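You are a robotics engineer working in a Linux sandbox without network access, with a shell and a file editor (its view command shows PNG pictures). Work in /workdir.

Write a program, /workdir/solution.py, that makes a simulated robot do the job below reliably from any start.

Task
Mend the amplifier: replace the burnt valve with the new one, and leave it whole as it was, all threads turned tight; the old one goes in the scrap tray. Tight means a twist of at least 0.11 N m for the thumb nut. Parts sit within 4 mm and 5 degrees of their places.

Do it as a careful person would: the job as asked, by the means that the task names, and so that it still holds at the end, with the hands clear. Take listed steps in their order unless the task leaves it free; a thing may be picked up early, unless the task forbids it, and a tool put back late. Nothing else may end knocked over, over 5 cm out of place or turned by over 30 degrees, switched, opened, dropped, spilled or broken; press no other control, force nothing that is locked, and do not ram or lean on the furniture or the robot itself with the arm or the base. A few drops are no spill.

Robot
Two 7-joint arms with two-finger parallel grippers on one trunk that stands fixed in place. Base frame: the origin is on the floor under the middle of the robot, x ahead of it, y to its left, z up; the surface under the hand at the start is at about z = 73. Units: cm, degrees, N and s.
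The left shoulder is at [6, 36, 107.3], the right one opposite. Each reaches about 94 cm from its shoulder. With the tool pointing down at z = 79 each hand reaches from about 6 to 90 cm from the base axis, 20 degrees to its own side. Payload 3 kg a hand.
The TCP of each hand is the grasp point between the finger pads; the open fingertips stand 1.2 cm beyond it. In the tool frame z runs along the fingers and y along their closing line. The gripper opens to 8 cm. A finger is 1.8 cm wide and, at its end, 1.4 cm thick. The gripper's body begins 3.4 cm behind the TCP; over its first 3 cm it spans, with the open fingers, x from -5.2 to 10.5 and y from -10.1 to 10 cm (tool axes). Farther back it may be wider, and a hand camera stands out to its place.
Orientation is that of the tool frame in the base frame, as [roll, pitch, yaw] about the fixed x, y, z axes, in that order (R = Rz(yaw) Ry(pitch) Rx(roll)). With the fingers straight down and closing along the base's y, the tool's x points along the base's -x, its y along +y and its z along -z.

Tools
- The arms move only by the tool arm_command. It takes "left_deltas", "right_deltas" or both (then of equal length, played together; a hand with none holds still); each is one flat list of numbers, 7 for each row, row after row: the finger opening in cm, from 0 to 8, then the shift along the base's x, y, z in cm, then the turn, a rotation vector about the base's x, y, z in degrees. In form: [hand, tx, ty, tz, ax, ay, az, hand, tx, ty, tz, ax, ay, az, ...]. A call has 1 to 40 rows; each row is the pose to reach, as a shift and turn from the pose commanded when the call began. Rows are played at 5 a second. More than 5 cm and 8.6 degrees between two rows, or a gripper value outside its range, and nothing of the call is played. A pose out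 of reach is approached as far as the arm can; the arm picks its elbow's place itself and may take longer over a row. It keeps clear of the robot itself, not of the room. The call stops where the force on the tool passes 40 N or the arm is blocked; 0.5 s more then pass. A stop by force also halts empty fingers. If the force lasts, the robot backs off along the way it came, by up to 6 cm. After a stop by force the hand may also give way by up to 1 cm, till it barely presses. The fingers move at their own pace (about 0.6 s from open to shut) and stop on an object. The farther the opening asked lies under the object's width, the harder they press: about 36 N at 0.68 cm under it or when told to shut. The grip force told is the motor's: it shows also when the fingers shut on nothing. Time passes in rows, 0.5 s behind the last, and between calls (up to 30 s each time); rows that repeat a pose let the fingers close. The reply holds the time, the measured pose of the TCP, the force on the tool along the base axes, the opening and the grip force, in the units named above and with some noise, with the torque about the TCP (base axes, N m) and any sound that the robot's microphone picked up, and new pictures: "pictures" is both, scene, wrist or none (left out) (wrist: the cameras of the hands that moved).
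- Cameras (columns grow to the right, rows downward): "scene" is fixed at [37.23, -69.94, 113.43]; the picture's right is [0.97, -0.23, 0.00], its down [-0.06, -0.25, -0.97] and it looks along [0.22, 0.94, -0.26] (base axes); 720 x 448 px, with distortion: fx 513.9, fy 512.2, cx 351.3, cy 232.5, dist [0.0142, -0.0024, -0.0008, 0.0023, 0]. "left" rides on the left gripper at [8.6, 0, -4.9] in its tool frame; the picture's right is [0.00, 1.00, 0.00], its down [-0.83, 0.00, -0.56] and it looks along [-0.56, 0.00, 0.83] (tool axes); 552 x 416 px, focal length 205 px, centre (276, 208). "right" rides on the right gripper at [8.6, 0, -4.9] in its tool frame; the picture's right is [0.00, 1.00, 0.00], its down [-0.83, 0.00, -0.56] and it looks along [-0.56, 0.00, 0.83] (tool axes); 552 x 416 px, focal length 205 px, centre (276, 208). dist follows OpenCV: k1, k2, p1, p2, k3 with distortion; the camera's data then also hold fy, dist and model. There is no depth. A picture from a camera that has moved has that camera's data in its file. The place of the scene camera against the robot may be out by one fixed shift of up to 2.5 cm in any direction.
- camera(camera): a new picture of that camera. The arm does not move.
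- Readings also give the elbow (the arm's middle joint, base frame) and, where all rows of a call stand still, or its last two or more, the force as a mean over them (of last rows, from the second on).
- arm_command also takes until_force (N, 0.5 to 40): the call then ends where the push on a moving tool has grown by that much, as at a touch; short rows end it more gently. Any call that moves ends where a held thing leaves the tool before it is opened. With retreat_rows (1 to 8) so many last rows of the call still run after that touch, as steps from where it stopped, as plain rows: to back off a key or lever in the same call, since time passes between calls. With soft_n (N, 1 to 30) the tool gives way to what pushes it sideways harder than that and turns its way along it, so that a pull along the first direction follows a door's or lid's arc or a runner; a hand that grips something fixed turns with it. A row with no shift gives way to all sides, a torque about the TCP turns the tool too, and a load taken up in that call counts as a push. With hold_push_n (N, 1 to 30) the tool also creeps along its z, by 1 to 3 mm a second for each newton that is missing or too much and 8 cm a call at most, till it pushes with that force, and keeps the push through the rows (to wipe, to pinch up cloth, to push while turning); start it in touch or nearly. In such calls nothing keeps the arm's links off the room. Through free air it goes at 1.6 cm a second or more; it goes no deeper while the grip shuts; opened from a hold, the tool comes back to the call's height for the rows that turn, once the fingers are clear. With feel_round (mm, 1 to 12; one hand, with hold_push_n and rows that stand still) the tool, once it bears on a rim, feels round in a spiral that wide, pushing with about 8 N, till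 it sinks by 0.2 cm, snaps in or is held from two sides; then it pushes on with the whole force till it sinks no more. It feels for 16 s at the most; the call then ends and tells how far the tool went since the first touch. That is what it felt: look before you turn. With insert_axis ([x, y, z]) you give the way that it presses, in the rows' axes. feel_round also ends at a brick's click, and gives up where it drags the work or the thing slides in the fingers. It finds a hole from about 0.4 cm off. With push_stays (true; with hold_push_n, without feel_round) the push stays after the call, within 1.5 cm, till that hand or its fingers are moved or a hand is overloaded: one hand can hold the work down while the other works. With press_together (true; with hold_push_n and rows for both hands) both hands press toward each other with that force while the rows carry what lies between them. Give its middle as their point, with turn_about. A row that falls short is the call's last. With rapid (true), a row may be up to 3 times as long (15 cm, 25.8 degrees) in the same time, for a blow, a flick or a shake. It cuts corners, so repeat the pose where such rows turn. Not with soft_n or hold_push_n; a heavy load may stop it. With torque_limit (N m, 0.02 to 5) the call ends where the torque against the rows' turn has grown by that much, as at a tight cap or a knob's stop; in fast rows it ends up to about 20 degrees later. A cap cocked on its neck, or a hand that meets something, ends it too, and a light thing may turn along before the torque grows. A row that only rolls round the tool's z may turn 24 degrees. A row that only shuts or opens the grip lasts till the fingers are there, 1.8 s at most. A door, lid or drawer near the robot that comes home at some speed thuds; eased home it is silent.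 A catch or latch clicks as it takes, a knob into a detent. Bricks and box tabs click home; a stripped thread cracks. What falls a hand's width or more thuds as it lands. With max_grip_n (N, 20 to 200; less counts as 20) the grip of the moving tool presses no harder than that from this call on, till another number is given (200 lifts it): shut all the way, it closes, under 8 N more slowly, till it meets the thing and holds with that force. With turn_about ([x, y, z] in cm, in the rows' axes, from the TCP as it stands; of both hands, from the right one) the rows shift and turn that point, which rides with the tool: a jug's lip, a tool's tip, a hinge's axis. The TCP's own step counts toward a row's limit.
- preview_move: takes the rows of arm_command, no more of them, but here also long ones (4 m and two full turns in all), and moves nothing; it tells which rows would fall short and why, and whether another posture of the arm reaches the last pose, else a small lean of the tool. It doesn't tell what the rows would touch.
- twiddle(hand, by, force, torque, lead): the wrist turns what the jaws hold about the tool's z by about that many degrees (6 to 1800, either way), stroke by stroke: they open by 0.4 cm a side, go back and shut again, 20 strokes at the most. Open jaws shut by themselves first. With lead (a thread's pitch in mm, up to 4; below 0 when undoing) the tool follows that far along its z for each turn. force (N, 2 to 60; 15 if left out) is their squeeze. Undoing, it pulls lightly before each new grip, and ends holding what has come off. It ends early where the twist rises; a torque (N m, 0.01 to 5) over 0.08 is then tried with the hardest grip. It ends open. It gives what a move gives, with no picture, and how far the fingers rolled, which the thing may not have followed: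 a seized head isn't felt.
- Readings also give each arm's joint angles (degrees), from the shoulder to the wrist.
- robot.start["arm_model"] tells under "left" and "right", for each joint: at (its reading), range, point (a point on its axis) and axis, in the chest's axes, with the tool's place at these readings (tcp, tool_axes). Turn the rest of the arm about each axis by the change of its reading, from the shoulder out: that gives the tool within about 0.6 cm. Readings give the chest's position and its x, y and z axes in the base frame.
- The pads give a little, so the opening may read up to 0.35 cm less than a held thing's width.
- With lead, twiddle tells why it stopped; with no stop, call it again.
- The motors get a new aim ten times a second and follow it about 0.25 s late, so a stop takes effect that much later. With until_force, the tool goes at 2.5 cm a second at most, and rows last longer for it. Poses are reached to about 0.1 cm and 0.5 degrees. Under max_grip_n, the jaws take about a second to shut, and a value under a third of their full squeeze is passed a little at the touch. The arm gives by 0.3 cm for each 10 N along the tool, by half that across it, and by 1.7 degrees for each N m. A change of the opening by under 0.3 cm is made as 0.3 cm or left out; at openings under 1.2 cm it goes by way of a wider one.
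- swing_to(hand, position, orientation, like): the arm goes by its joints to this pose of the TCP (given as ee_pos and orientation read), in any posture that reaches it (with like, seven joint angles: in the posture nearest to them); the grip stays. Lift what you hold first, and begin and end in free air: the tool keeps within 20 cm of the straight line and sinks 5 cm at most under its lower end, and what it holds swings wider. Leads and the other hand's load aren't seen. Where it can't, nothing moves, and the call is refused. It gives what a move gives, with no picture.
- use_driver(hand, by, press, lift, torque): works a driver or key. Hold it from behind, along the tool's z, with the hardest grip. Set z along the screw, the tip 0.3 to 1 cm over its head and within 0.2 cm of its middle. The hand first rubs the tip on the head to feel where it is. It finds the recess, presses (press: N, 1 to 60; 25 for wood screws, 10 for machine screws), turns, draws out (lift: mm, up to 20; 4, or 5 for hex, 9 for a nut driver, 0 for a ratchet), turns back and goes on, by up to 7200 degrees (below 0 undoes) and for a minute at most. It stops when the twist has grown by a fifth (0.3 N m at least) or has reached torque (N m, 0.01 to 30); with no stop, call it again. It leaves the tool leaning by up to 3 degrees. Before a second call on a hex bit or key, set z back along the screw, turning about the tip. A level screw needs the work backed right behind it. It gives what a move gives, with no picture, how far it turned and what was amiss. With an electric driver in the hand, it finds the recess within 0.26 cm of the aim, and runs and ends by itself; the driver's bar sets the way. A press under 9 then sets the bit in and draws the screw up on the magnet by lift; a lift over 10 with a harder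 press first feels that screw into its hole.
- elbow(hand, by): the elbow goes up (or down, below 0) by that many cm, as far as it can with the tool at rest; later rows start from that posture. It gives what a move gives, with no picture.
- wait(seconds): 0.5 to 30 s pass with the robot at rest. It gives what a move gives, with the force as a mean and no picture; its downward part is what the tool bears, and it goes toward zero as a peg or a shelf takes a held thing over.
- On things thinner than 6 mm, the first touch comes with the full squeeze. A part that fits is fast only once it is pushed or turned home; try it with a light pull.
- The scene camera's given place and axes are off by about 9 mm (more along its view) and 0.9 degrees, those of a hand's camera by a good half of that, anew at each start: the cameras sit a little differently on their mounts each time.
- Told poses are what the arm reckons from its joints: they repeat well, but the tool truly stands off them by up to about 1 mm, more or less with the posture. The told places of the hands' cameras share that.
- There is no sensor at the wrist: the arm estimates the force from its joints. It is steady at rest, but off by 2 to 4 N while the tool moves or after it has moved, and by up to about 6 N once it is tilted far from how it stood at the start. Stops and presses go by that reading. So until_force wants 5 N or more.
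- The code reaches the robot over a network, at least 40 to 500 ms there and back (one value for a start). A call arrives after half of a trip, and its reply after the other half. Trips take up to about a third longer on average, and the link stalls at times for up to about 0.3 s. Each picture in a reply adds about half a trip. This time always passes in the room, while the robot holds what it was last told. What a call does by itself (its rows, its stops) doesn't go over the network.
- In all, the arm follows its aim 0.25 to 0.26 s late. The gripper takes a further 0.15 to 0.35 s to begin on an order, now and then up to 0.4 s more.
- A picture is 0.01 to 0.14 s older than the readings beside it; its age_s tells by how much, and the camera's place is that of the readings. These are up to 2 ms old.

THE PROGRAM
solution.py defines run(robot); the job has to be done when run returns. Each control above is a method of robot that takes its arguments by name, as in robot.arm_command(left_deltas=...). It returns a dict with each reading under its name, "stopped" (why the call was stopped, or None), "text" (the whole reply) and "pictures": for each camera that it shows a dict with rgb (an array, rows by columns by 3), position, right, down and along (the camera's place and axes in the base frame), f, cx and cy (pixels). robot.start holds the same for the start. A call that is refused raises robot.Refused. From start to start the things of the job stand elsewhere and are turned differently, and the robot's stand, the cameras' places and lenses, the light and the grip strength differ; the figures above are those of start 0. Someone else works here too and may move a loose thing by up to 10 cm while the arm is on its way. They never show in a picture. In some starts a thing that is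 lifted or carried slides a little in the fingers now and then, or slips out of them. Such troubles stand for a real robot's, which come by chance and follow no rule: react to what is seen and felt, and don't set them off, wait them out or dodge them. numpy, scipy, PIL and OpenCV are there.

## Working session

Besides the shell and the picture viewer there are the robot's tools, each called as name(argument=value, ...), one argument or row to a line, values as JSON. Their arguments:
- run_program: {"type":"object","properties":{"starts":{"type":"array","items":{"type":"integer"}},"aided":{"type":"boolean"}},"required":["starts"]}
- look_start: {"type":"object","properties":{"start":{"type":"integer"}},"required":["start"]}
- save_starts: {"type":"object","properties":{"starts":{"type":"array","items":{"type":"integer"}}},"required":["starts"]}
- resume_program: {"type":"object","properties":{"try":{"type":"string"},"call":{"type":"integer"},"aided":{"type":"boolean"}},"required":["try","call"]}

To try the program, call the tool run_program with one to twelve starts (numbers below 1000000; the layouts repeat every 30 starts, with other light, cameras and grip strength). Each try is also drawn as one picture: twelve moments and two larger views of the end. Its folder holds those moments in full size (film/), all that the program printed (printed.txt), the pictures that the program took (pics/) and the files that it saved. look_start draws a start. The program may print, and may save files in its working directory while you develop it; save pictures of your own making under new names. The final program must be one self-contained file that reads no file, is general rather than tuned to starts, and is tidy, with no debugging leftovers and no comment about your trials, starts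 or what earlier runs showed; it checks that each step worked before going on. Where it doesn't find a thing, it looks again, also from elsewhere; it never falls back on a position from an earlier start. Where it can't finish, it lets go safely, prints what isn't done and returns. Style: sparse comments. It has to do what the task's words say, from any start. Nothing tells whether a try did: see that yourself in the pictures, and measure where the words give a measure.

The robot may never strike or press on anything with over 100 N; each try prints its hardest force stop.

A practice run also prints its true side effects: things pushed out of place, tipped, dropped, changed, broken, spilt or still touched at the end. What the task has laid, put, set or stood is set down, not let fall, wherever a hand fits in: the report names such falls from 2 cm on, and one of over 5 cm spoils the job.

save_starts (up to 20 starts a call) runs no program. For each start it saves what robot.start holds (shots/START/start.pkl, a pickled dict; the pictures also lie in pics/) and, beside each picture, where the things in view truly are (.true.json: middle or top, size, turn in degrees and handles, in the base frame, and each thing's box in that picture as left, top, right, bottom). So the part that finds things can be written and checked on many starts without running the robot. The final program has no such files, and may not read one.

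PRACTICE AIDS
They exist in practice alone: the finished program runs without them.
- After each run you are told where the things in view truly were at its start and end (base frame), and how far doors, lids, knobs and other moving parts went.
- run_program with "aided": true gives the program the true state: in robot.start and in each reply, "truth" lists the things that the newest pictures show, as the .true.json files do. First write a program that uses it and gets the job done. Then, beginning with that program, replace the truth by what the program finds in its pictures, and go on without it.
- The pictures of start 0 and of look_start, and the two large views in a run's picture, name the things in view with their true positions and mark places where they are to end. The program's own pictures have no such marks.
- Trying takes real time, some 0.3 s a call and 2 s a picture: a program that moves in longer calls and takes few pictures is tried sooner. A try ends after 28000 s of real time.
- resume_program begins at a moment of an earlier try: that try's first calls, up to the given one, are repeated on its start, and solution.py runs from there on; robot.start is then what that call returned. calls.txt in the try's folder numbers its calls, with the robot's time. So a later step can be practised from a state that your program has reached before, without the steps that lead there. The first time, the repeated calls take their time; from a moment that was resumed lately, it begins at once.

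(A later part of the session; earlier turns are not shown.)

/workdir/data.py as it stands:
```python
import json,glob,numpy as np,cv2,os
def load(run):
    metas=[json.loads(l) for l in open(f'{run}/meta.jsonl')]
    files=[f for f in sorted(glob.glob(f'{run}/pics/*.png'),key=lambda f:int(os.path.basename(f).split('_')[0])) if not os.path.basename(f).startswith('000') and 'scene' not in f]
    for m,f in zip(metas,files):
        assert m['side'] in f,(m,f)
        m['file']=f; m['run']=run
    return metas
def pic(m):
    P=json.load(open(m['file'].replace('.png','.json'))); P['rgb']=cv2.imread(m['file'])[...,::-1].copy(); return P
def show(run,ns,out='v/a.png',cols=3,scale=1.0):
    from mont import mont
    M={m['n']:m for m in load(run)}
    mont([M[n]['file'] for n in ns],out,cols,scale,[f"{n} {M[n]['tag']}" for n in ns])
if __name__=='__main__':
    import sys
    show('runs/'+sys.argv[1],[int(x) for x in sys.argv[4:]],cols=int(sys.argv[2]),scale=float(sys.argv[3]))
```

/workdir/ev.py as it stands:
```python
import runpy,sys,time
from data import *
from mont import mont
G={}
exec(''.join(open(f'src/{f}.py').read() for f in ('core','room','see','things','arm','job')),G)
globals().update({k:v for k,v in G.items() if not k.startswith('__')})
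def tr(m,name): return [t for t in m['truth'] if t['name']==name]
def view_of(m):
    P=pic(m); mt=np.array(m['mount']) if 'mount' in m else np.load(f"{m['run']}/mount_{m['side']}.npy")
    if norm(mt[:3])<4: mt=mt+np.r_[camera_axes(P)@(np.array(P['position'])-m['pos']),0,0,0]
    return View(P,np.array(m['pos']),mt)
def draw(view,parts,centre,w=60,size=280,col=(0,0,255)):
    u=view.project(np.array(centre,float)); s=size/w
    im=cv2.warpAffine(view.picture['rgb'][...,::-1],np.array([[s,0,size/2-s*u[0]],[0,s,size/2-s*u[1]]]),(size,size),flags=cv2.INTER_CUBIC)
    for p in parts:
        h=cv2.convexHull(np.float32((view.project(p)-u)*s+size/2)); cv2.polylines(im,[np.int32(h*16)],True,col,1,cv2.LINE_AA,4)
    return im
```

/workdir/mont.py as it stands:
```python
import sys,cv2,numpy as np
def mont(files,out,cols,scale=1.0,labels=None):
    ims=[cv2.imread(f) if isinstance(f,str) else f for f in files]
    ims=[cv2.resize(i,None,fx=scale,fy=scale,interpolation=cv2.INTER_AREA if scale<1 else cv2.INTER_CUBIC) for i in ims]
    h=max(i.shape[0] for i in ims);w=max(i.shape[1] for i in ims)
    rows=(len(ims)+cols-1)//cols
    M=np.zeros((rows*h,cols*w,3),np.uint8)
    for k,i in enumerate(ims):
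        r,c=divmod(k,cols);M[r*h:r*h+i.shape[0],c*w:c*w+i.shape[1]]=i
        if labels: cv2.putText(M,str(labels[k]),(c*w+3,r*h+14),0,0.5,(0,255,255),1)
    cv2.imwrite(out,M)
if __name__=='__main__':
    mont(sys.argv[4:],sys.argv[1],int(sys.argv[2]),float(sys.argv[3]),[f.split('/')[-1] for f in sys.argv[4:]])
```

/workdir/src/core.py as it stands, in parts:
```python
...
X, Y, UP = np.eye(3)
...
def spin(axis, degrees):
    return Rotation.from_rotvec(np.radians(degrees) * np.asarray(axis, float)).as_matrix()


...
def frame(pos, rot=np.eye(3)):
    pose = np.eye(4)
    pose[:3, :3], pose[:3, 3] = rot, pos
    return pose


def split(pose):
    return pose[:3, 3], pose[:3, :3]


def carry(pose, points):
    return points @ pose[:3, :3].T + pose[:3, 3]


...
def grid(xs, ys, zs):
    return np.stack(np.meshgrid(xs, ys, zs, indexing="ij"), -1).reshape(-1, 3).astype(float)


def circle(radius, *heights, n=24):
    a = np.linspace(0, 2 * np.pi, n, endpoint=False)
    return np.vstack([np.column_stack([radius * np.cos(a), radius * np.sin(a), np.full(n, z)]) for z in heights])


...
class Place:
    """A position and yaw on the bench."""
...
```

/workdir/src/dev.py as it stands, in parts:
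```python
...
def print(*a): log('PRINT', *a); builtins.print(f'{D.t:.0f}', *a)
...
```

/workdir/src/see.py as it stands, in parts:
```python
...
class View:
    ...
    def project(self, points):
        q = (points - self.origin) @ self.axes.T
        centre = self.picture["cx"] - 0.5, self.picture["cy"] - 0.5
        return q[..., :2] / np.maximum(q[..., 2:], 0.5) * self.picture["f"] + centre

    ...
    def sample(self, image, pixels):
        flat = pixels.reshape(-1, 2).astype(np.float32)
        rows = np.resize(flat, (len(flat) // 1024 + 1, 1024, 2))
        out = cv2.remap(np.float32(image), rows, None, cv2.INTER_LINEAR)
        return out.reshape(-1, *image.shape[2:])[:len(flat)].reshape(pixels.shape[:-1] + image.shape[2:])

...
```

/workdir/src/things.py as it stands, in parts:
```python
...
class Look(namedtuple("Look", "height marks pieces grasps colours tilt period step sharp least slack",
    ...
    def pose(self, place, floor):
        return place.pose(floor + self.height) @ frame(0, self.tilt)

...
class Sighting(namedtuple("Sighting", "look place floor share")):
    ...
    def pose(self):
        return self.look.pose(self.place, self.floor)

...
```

View /workdir/v/a.png

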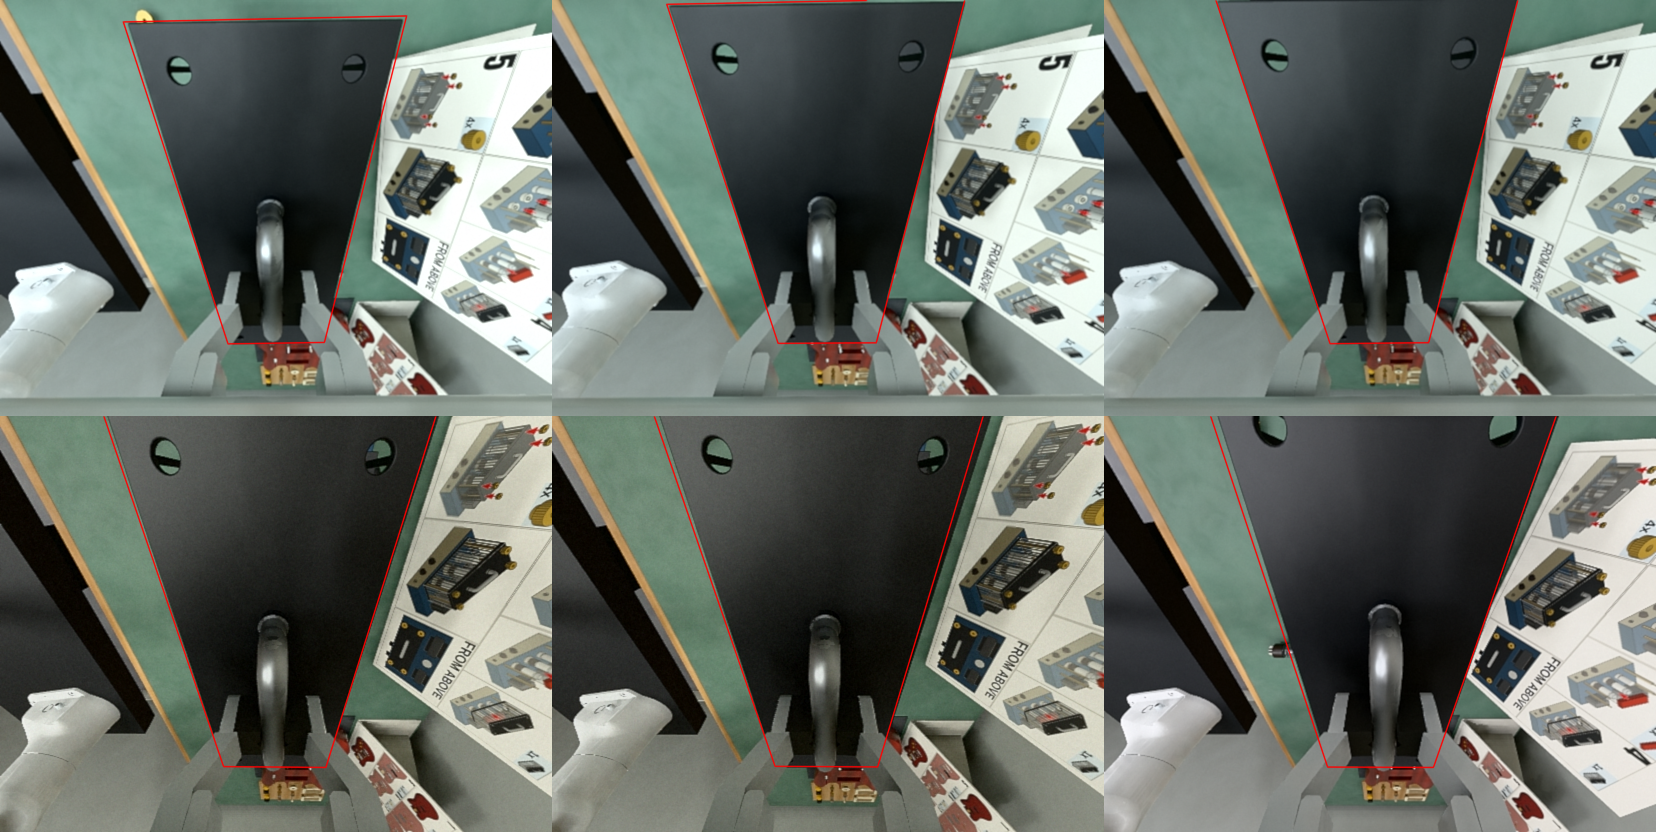

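```bash
cd /workdir && cat > t30.py <<'E'
from ev import *
import glob
ims=[]
for run in sorted(glob.glob('runs/028_start*')+glob.glob('runs/023_start*')):
    for m in [m for m in load(run) if m['load']=='valve cage' and m['tag'].startswith('check_hold')][:2]:
        v=view_of(m); t=tr(m,'valve cage')
        if not t or t[0]['tilt']>2: continue
        t=t[0]; P=Place(t['centre'],t['yaw']).pose(t['centre'][2]+3.35)
        if P[:3,0]@np.array(m['rot'])[:,0]<0: P=P@frame(0,spin(UP,180))
        ims.append(draw(v,[carry(P,circle(0.6,0)+[4,0,0])][:len(ims)%2],carry(P,np.array([3.8,0,0])),w=70,size=210))
print(len(ims))
ims+= [ims[0]*0]*(-len(ims)%7)
cv2.imwrite('v/a.png',np.vstack([np.hstack(ims[k:k+7]) for k in range(0,len(ims),7)]))
E
python3 t30.py
```

```text
25
```

View /workdir/v/a.png

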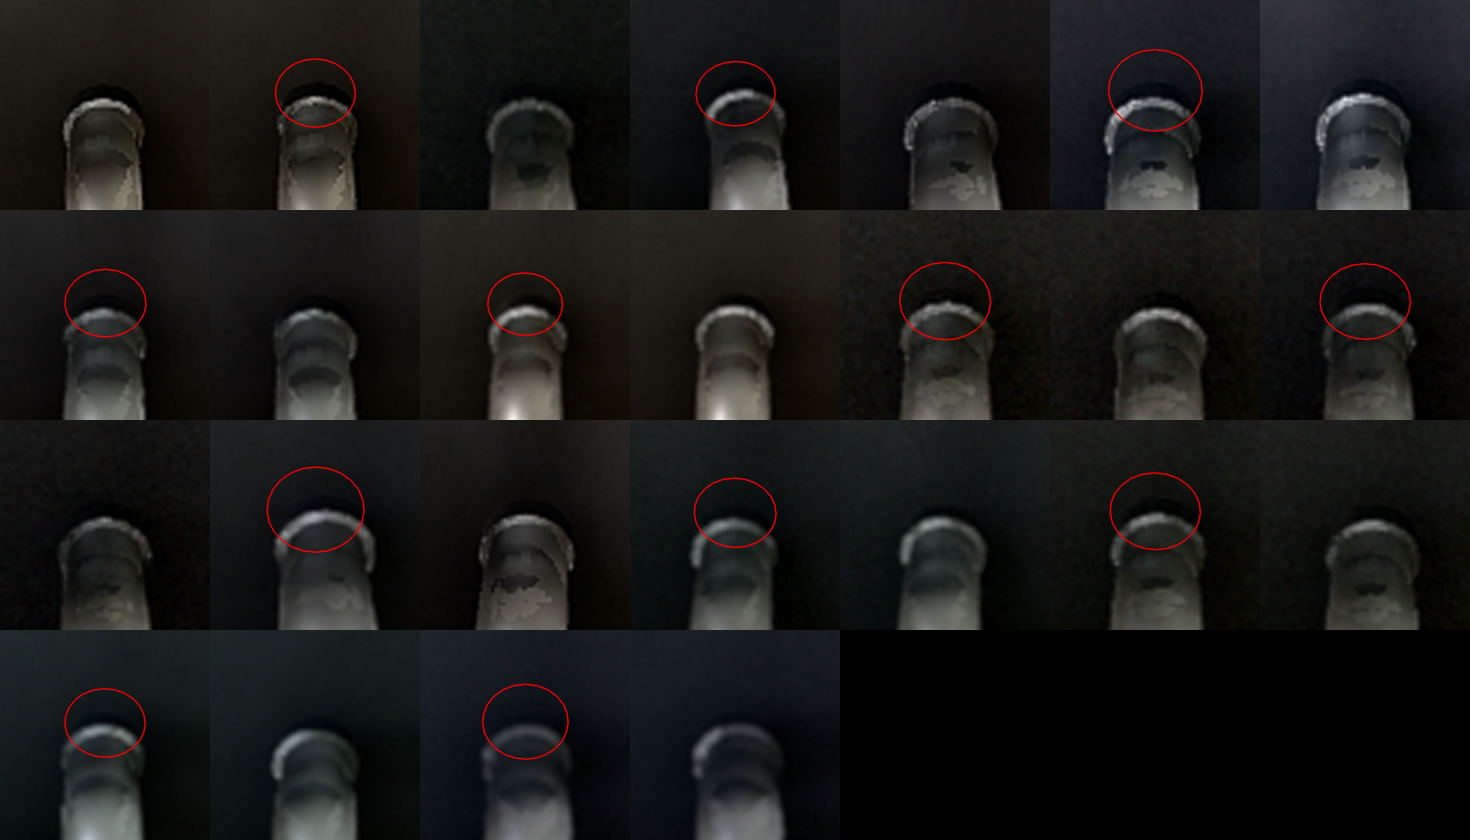

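```bash
cd /workdir && cat > t31.py <<'E'
from ev import *
import glob
def slide(view,pose):
    xs=np.arange(6.5,1.0,-0.02)
    line=view.sample(view.rgb.mean(2),view.project(carry(pose,grid(xs,(-0.15,0,0.15),[0])))).reshape(len(xs),-1).mean(1)
    rise=line[6:]-line[:-6]
    k=np.argmax(rise>max(8,0.4*rise.max()))
    k+=rise[k:k+8].argmax()
    return xs[k+3],rise[k],rise.max()
for run in sorted(glob.glob('runs/028_start*')+glob.glob('runs/023_start*')):
    for m in [m for m in load(run) if m['load']=='valve cage' and m['tag'].startswith('check_hold')]:
        v=view_of(m); t=tr(m,'valve cage')
        if not t: continue
        t=t[0]; H=frame(m['pos'],np.array(m['rot']))
        P=H@frame([0,0,2.5],np.diag([1.,-1,-1]))
        true=(inv(H)@np.r_[t['centre'],1])[:3]
        x,r,mx=slide(v,P)
        print(run[5:],m['n'],np.round([x,x-true[0],r,mx],2),np.round(true,2),t['tilt'])
E
python3 t31.py; grep -h -B3 -A4 "slipped" runs/02[2-8]_start*/log.txt | grep -E "grip|slipped|left the|find|inspect" | cut -c1-175
```

```text
023_start1 36 [  3.86   3.92 112.29 112.29] [-0.06  0.02  5.89] 0
023_start1 66 [ 3.92  3.98 95.21 95.21] [-0.06 -0.03  5.89] 0
023_start10 36 [ 3.96  3.91 64.24 64.24] [ 0.05 -0.04  5.87] 0
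023_start19 46 [ 4.04  4.19 75.59 75.59] [-0.15 -0.14  6.  ] 1
023_start25 36 [ 3.94  3.85 52.54 52.54] [ 0.09 -0.05  5.83] 0
023_start27 36 [ 3.98  3.89 76.75 76.75] [0.09 0.05 5.86] 0
023_start27 66 [  3.94   3.96 105.35 105.35] [-0.02 -0.01  5.85] 0
023_start3 36 [ 3.92  3.96 72.16 72.16] [-0.04  0.03  5.91] 0
023_start3 61 [ 3.88  3.92 66.1  66.1 ] [-0.04 -0.02  5.89] 0
028_start11 36 [ 3.98  4.02 95.66 95.66] [-0.04 -0.02  5.87] 0
028_start11 66 [  3.92   3.94 101.31 101.31] [-0.02  0.    5.83] 0
028_start12 36 [ 3.96  4.   84.1  84.1 ] [-0.04 -0.03  5.88] 0
028_start12 70 [  3.9    3.89 108.91 108.91] [ 0.01 -0.05  5.87] 0
028_start2 36 [  3.96   3.99 100.17 100.17] [-0.03 -0.06  5.86] 0
028_start2 69 [ 3.94  3.93 73.02 73.02] [ 0.01 -0.03  5.87] 0
028_start4 36 [ 4.    4.01 96.02 96.02] [-0.01 -0.12  5.91] 0
028_start5 47 [ 3.96  4.01 98.   98.  ] [-0.05 -0.02  5.94] 0
028_start6 36 [ 3.88  3.91 88.15 88.15] [-0.03 -0.01  5.88] 0
028_start6 70 [  3.88   3.94 104.42 104.42] [-0.06  0.03  5.87] 0
028_start7 36 [ 3.88  3.99 85.71 85.71] [-0.11 -0.02  5.9 ] 0
028_start7 66 [ 3.9   3.93 92.28 92.28] [-0.03 -0.08  5.93] 0
028_start8 36 [ 3.78  4.11 83.84 83.84] [-0.33  0.04  6.03] 1
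028_start8 67 [ 3.94  3.94 61.81 61.81] [-0.    0.01  5.9 ] 0
028_start8 68 [ 4.    3.91 83.7  83.7 ] [ 0.09 -0.82  5.85] 14
028_start8 69 [ 3.98  3.85 14.74 18.92] [ 0.13 -1.43  5.77] 17
028_start8 70 [ 3.94  3.85 26.87 26.87] [ 0.09 -1.53  5.72] 13
028_start8 79 [ 6.3   8.51 -1.13 -0.17] [-2.21  0.38  5.11] 4
028_start8 83 [ 3.98  3.91 79.56 79.56] [0.07 0.01 5.85] 0
028_start8 84 [  4.04   3.89 193.96 193.96] [0.15 0.43 6.02] 18
028_start8 85 [  4.04   3.91 109.1  109.1 ] [0.13 0.49 5.98] 19
028_start9 43 [ 3.96  4.   38.   38.  ] [-0.04 -0.01  5.92] 0
028_start9 72 [ 3.92  4.   32.94 32.94] [-0.08 -0.01  5.89] 0
   686 c319   grip left valve cage 0.92 [62.72, 47.94, 85.15] handy
   691 c322    stop left [63.01, 39.29, 104.04] the held thing left the tool; the commanded pose is now the measured o
   691 c322 PRINT Setback: the valve cage slipped out of the fingers
   702 c329   #63 find left CAGE [62.2, 42.96, 82.7] yaw -90.8 share 0.92 | err [-0.1, -0.04] z 79.3 yaw -91.0 tilt 0
  1039 c470   grip right thumb nut 1.88 [47.47, 11.57, 74.41] handy
  1045 c473    stop right [53.94, 10.89, 95.99] the held thing left the tool; the commanded pose is now the measured o
  1045 c473 PRINT Setback: the thumb nut slipped out of the fingers
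  1065 c485   #91 find left ANY_NUT [92.42, 9.25, 73.8] yaw 0.0 share 0.97
   130 c58    stop right [41.09, -1.3, 76.23] the held thing left the tool; the commanded pose is now the measured o
   130 c58 PRINT Setback: the thumb nut slipped out of the fingers
   140 c64   #19 find right ANY_NUT [40.92, -1.42, 73.8] yaw 0.0 share 1.00 | err [-0.18, -0.12] z 73.6 yaw 150.0 tilt 0
   149 c71   #21 inspect 0 NUT [41.07, -1.32, 73.88] yaw 0.0 share 0.76 | err [-0.03, -0.02] z 73.6 yaw 150.0 tilt 0
   490 c205   grip left valve cage 0.93 [58.72, -0.86, 91.42] handy
   492 c206    stop left [58.68, -0.81, 93.95] the held thing left the tool; the commanded pose is now the measured o
   492 c206 PRINT Setback: the valve cage slipped out of the fingers
   502 c212   #43 find left CAGE [58.59, -0.83, 88.9] yaw -90.4 share 0.61 | err [-0.11, 0.07] z 85.5 yaw -90.0 tilt 0
   512 c220   grip left valve cage 0.93 [58.75, -0.85, 91.43] handy
   119 c51    stop right [61.35, 0.25, 96.01] the held thing left the tool; the commanded pose is now the measured o
   119 c51 PRINT Setback: the thumb nut slipped out of the fingers
   130 c56   #18 find right ANY_NUT [64.03, 0.42, 80.1] yaw 0.0 share 0.98 | err [8.23, 0.22] z 89.5 yaw -90.0 tilt 0
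   148 c64   #19 find right ANY_NUT [62.27, 0.19, 80.1] yaw 0.0 share 0.99 | err [6.47, -0.01] z 89.5 yaw -90.0 tilt 0
   596 c247   grip right new valve 3.07 [44.37, -7.95, 74.57] ([0.0, 0.0, 1.6], 0.0)
   598 c248    stop right [44.38, -7.94, 77.04] the held thing left the tool; the commanded pose is now the measured o
   598 c248 PRINT Setback: the new valve slipped out of the fingers
   618 c258   #52 find right VALVE [44.88, -7.64, 74.55] yaw 207.8 share 0.68 | err [-0.02, -0.04] z 74.5 yaw 129.0 tilt 92
   740 c318   grip left valve cage 0.94 [57.58, 38.16, 85.17] handy
   743 c320    stop left [57.52, 38.2, 99.57] the held thing left the tool; the commanded pose is now the measured o
   743 c320 PRINT Setback: the valve cage slipped out of the fingers
   758 c329   #64 find left CAGE [67.86, 39.16, 82.7] yaw -83.8 share 0.50 | err [-2.34, 0.86] z 77.0 yaw -84.0 tilt 90
   432 c154    stop left [42.55, 22.79, 76.49] the held thing left the tool; the commanded pose is now the measured o
   432 c154 PRINT Setback: the thumb nut slipped out of the fingers
   442 c160   #31 find left ANY_NUT [42.53, 22.72, 73.8] yaw 0.0 share 1.00 | err [-0.07, 0.02] z 73.6 yaw 171.0 tilt 0
   453 c167   #33 inspect 0 NUT [42.63, 22.67, 73.88] yaw 0.0 share 0.72 | err [0.03, -0.03] z 73.6 yaw 171.0 tilt 0
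   466 c177   grip left thumb nut 1.85 [42.73, 22.65, 74.42] handy
   468 c178    stop left [42.71, 22.68, 76.85] the held thing left the tool; the commanded pose is now the measured o
   468 c178 PRINT Setback: the thumb nut slipped out of the fingers
   478 c184   #36 find left ANY_NUT [40.37, 20.89, 73.8] yaw 0.0 share 1.00 | err [-0.13, -0.21] z 73.6 yaw 95.0 tilt 180
   488 c191   #38 inspect 1 ? [40.52, 21.09, 73.42] yaw 0.0 share 0.75 | err [0.02, -0.01] z 73.6 yaw 95.0 tilt 180
   815 c375   grip left valve cage 0.92 [57.62, 38.01, 85.22] handy
   820 c377    stop left [57.66, 37.99, 104.0] the held thing left the tool; the commanded pose is now the measured o
   820 c377 PRINT Setback: the valve cage slipped out of the fingers
   839 c390   #77 find left CAGE [45.07, 36.67, 82.7] yaw -69.3 share 0.45 | err [2.27, -0.73] z 77.0 yaw -69.0 tilt 90
   444 c151    stop left [45.19, 17.79, 96.48] the held thing left the tool; the commanded pose is now the measured o
   444 c151 PRINT Setback: the thumb nut slipped out of the fingers
   452 c156   #31 find left ANY_NUT [46.52, 17.79, 73.8] yaw 0.0 share 1.00 | err [-0.18, -0.11] z 73.6 yaw -135.0 tilt 0
   462 c163   #33 inspect 0 NUT [46.72, 17.84, 73.88] yaw 0.0 share 0.80 | err [0.02, -0.06] z 73.6 yaw -135.0 tilt 0
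   802 c345   grip left valve cage 0.92 [57.72, 33.29, 85.19] handy
   803 c346    stop left [57.67, 33.27, 87.69] the held thing left the tool; the commanded pose is now the measured o
   803 c346 PRINT Setback: the valve cage slipped out of the fingers
   818 c354   #69 find left CAGE [57.66, 33.32, 82.7] yaw -90.5 share 0.96 | err [-0.04, 0.02] z 79.3 yaw -90.0 tilt 0
   900 c406   grip left thumb nut 1.9 [42.69, 17.84, 74.4] handy
   903 c408    stop left [42.62, 17.86, 85.17] the held thing left the tool; the commanded pose is now the measured o
   903 c408 PRINT Setback: the thumb nut slipped out of the fingers
   916 c416   #81 find left ANY_NUT [42.22, 17.42, 73.8] yaw 0.0 share 1.00 | err [-0.18, -0.08] z 73.6 yaw -146.0 tilt 0
   926 c423   #83 inspect 0 NUT [42.47, 17.52, 73.88] yaw 0.0 share 0.76 | err [0.07, 0.02] z 73.6 yaw -146.0 tilt 0
```

```bash
cd /workdir
cat > t32.py <<'E'
from ev import *
ims=[]
for run,ns in (('028_start4',(63,64,65)),('028_start5',(76,77,78))):
    M={m['n']:m for m in load('runs/'+run)}
    for n in ns:
        m=M[n]; print(n,m['tag'],np.round(m['pos'],1),tr(m,'valve cage')); ims.append(pic(m)['rgb'][...,::-1])
cv2.imwrite('v/a.png',np.vstack([np.hstack(ims[:3]),np.hstack(ims[3:])]))
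E
python3 t32.py | cut -c1-420; python3 -c "import mujoco" 2>&1 | tail -1
```

```text
63 find<pick<fetch [62.5 38.2 97. ] [{'name': 'valve cage', 'centre': [70.2, 38.3, 77.0], 'size': [20.0, 8.0, 12.7], 'yaw': -84.0, 'tilt': 90, 'foot_top_z': [73.0, 81.0]}]
64 find<pick<fetch [72.  39.4 97. ] [{'name': 'valve cage', 'centre': [70.2, 38.3, 77.0], 'size': [20.0, 8.0, 12.7], 'yaw': -84.0, 'tilt': 90, 'foot_top_z': [73.0, 81.0]}]
65 pick<fetch<put_back [67.8 39.2 92.2] [{'name': 'valve cage', 'centre': [70.2, 38.3, 77.0], 'size': [20.0, 8.0, 12.7], 'yaw': -84.0, 'tilt': 90, 'foot_top_z': [73.0, 81.0]}]
76 find<pick<fetch [53.5 53.  97. ] [{'name': 'valve cage', 'centre': [42.8, 37.4, 77.0], 'size': [20.0, 8.0, 12.7], 'yaw': -69.0, 'tilt': 90, 'foot_top_z': [73.0, 81.0]}]
77 find<pick<fetch [50.1 39.8 97.1] [{'name': 'valve cage', 'centre': [42.8, 37.4, 77.0], 'size': [20.0, 8.0, 12.7], 'yaw': -69.0, 'tilt': 90, 'foot_top_z': [73.0, 81.0]}]
78 pick<fetch<put_back [45.  36.7 92.2] [{'name': 'valve cage', 'centre': [42.8, 37.4, 77.0], 'size': [20.0, 8.0, 12.7], 'yaw': -69.0, 'tilt': 90, 'foot_top_z': [73.0, 81.0]}]
```

View /workdir/v/a.png

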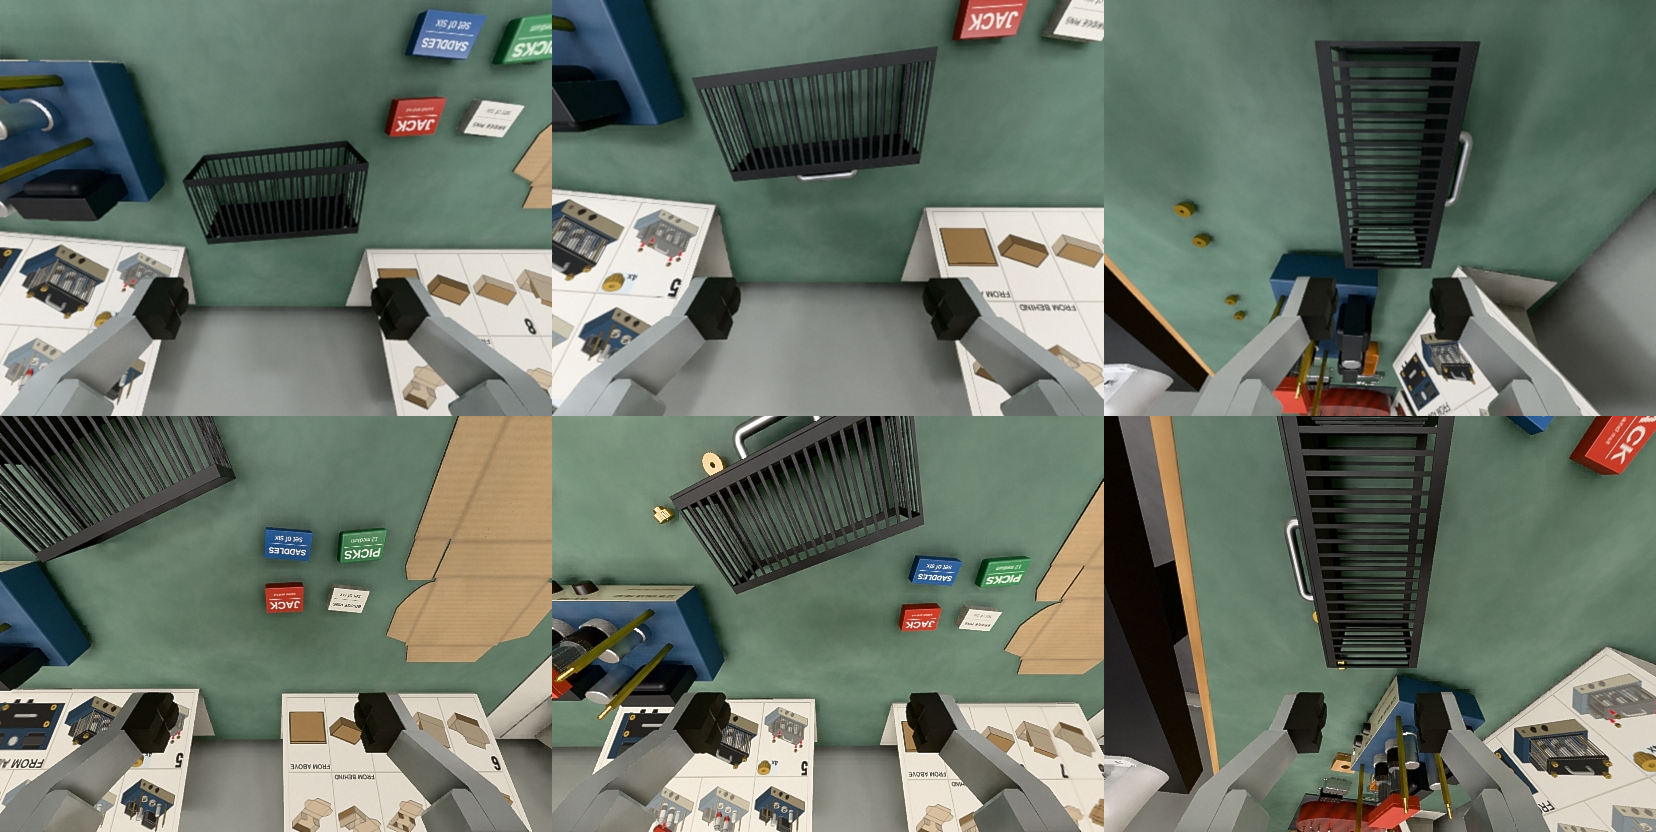

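```bash
cd /workdir && cat > t33.py <<'E'
from ev import *
M=load('runs/028_start6'); ims=[]
def ortho(m,z,s=16):
    v=view_of(m); A=Place(m['amp'],m['amp'][2])
    xs=np.arange(14,-9,-1/s); ys=np.arange(14,-14,-1/s)
    P=carry(A.pose(),grid(xs,ys,[z])); im=v.sample(v.picture['rgb'][...,::-1],v.project(P)).reshape(len(xs),len(ys),3)
    im=np.uint8(np.clip(255*(im/255)**0.6,0,255)).copy()
    for x in range(-8,14,2): cv2.line(im,(0,int((14-x)*s)),(8,int((14-x)*s)),(0,0,255)); cv2.putText(im,str(x),(9,int((14-x)*s)+4),0,0.35,(0,0,255))
    for y in range(-12,14,2): cv2.line(im,(int((14-y)*s),0),(int((14-y)*s),8),(0,0,255)); cv2.putText(im,str(y),(int((14-y)*s)-6,18),0,0.35,(0,0,255))
    return im
c=[m for m in M if m['tag'].startswith('calib') and m['side']=='right']
M13=[m for m in load('runs/028_start13') if m['tag'].startswith('find')]
print([(m['n'],np.round(m['pos']-np.r_[m['amp'][:2],0]).tolist()) for m in M13][:24])
far=sorted(M13,key=lambda m:-(m['pos'][0]-m['amp'][0]))[:3]
ims=[ortho(far[0],86.0),ortho(far[0],79.3),ortho(far[2],86.0)]
cv2.imwrite('v/a.png',np.vstack([np.hstack(ims),cv2.resize(np.hstack([pic(m)['rgb'][...,::-1] for m in (far[0],far[2])]),(1344,506))]))
E
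python3 t33.py
```

```text
[(18, [8.0, -9.0, 97.0]), (19, [10.0, -9.0, 97.0]), (20, [9.0, -9.0, 97.0]), (21, [-0.0, -24.0, 97.0]), (24, [-0.0, -24.0, 97.0]), (27, [1.0, -24.0, 97.0]), (30, [4.0, -24.0, 97.0])]
```

View /workdir/v/a.png

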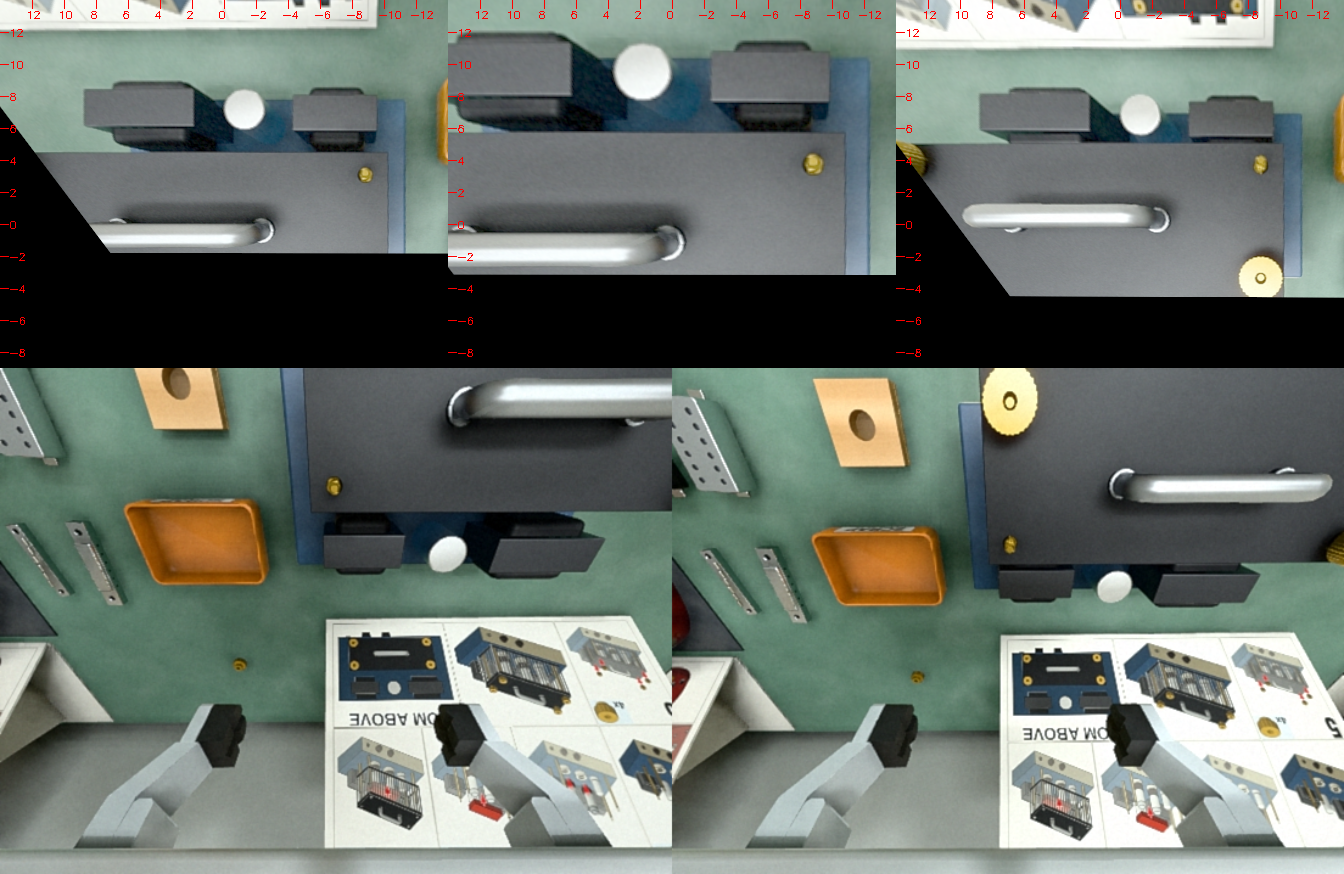

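```bash
cd /workdir
python3 - <<'E'
from ev import *
M=load('runs/028_start6')
print([(m['n'],m['tag'].split('<')[0],m['load']) for m in M if 36<m['n']<70])
E
python3 data.py 028_start6 3 0.8 38 39 40 62 63 65
```

```text
[(37, 'check_amp', None), (38, 'find', None), (39, 'pick', None), (40, 'pick', None), (41, 'check_hold', 'valve damper'), (42, 'free_place', 'valve damper'), (43, 'check_amp', None), (44, 'find', 'burnt valve'), (45, 'scrap', 'burnt valve'), (46, 'find', None), (47, 'check_amp', None), (48, 'find', None), (49, 'pick', None), (50, 'pick', None), (51, 'free_place', 'new valve'), (52, 'find', None), (53, 'pick', None), (54, 'pick', None), (55, 'check_amp', None), (56, 'find', None), (57, 'pick', None), (58, 'pick', None), (59, 'check_amp', None), (60, 'find', None), (61, 'find', None), (62, 'pick', None), (63, 'pick', None), (64, 'check_hold', 'valve damper'), (65, 'put_back', None), (66, 'check_amp', None), (67, 'find', None), (68, 'pick', None), (69, 'pick', None)]
```

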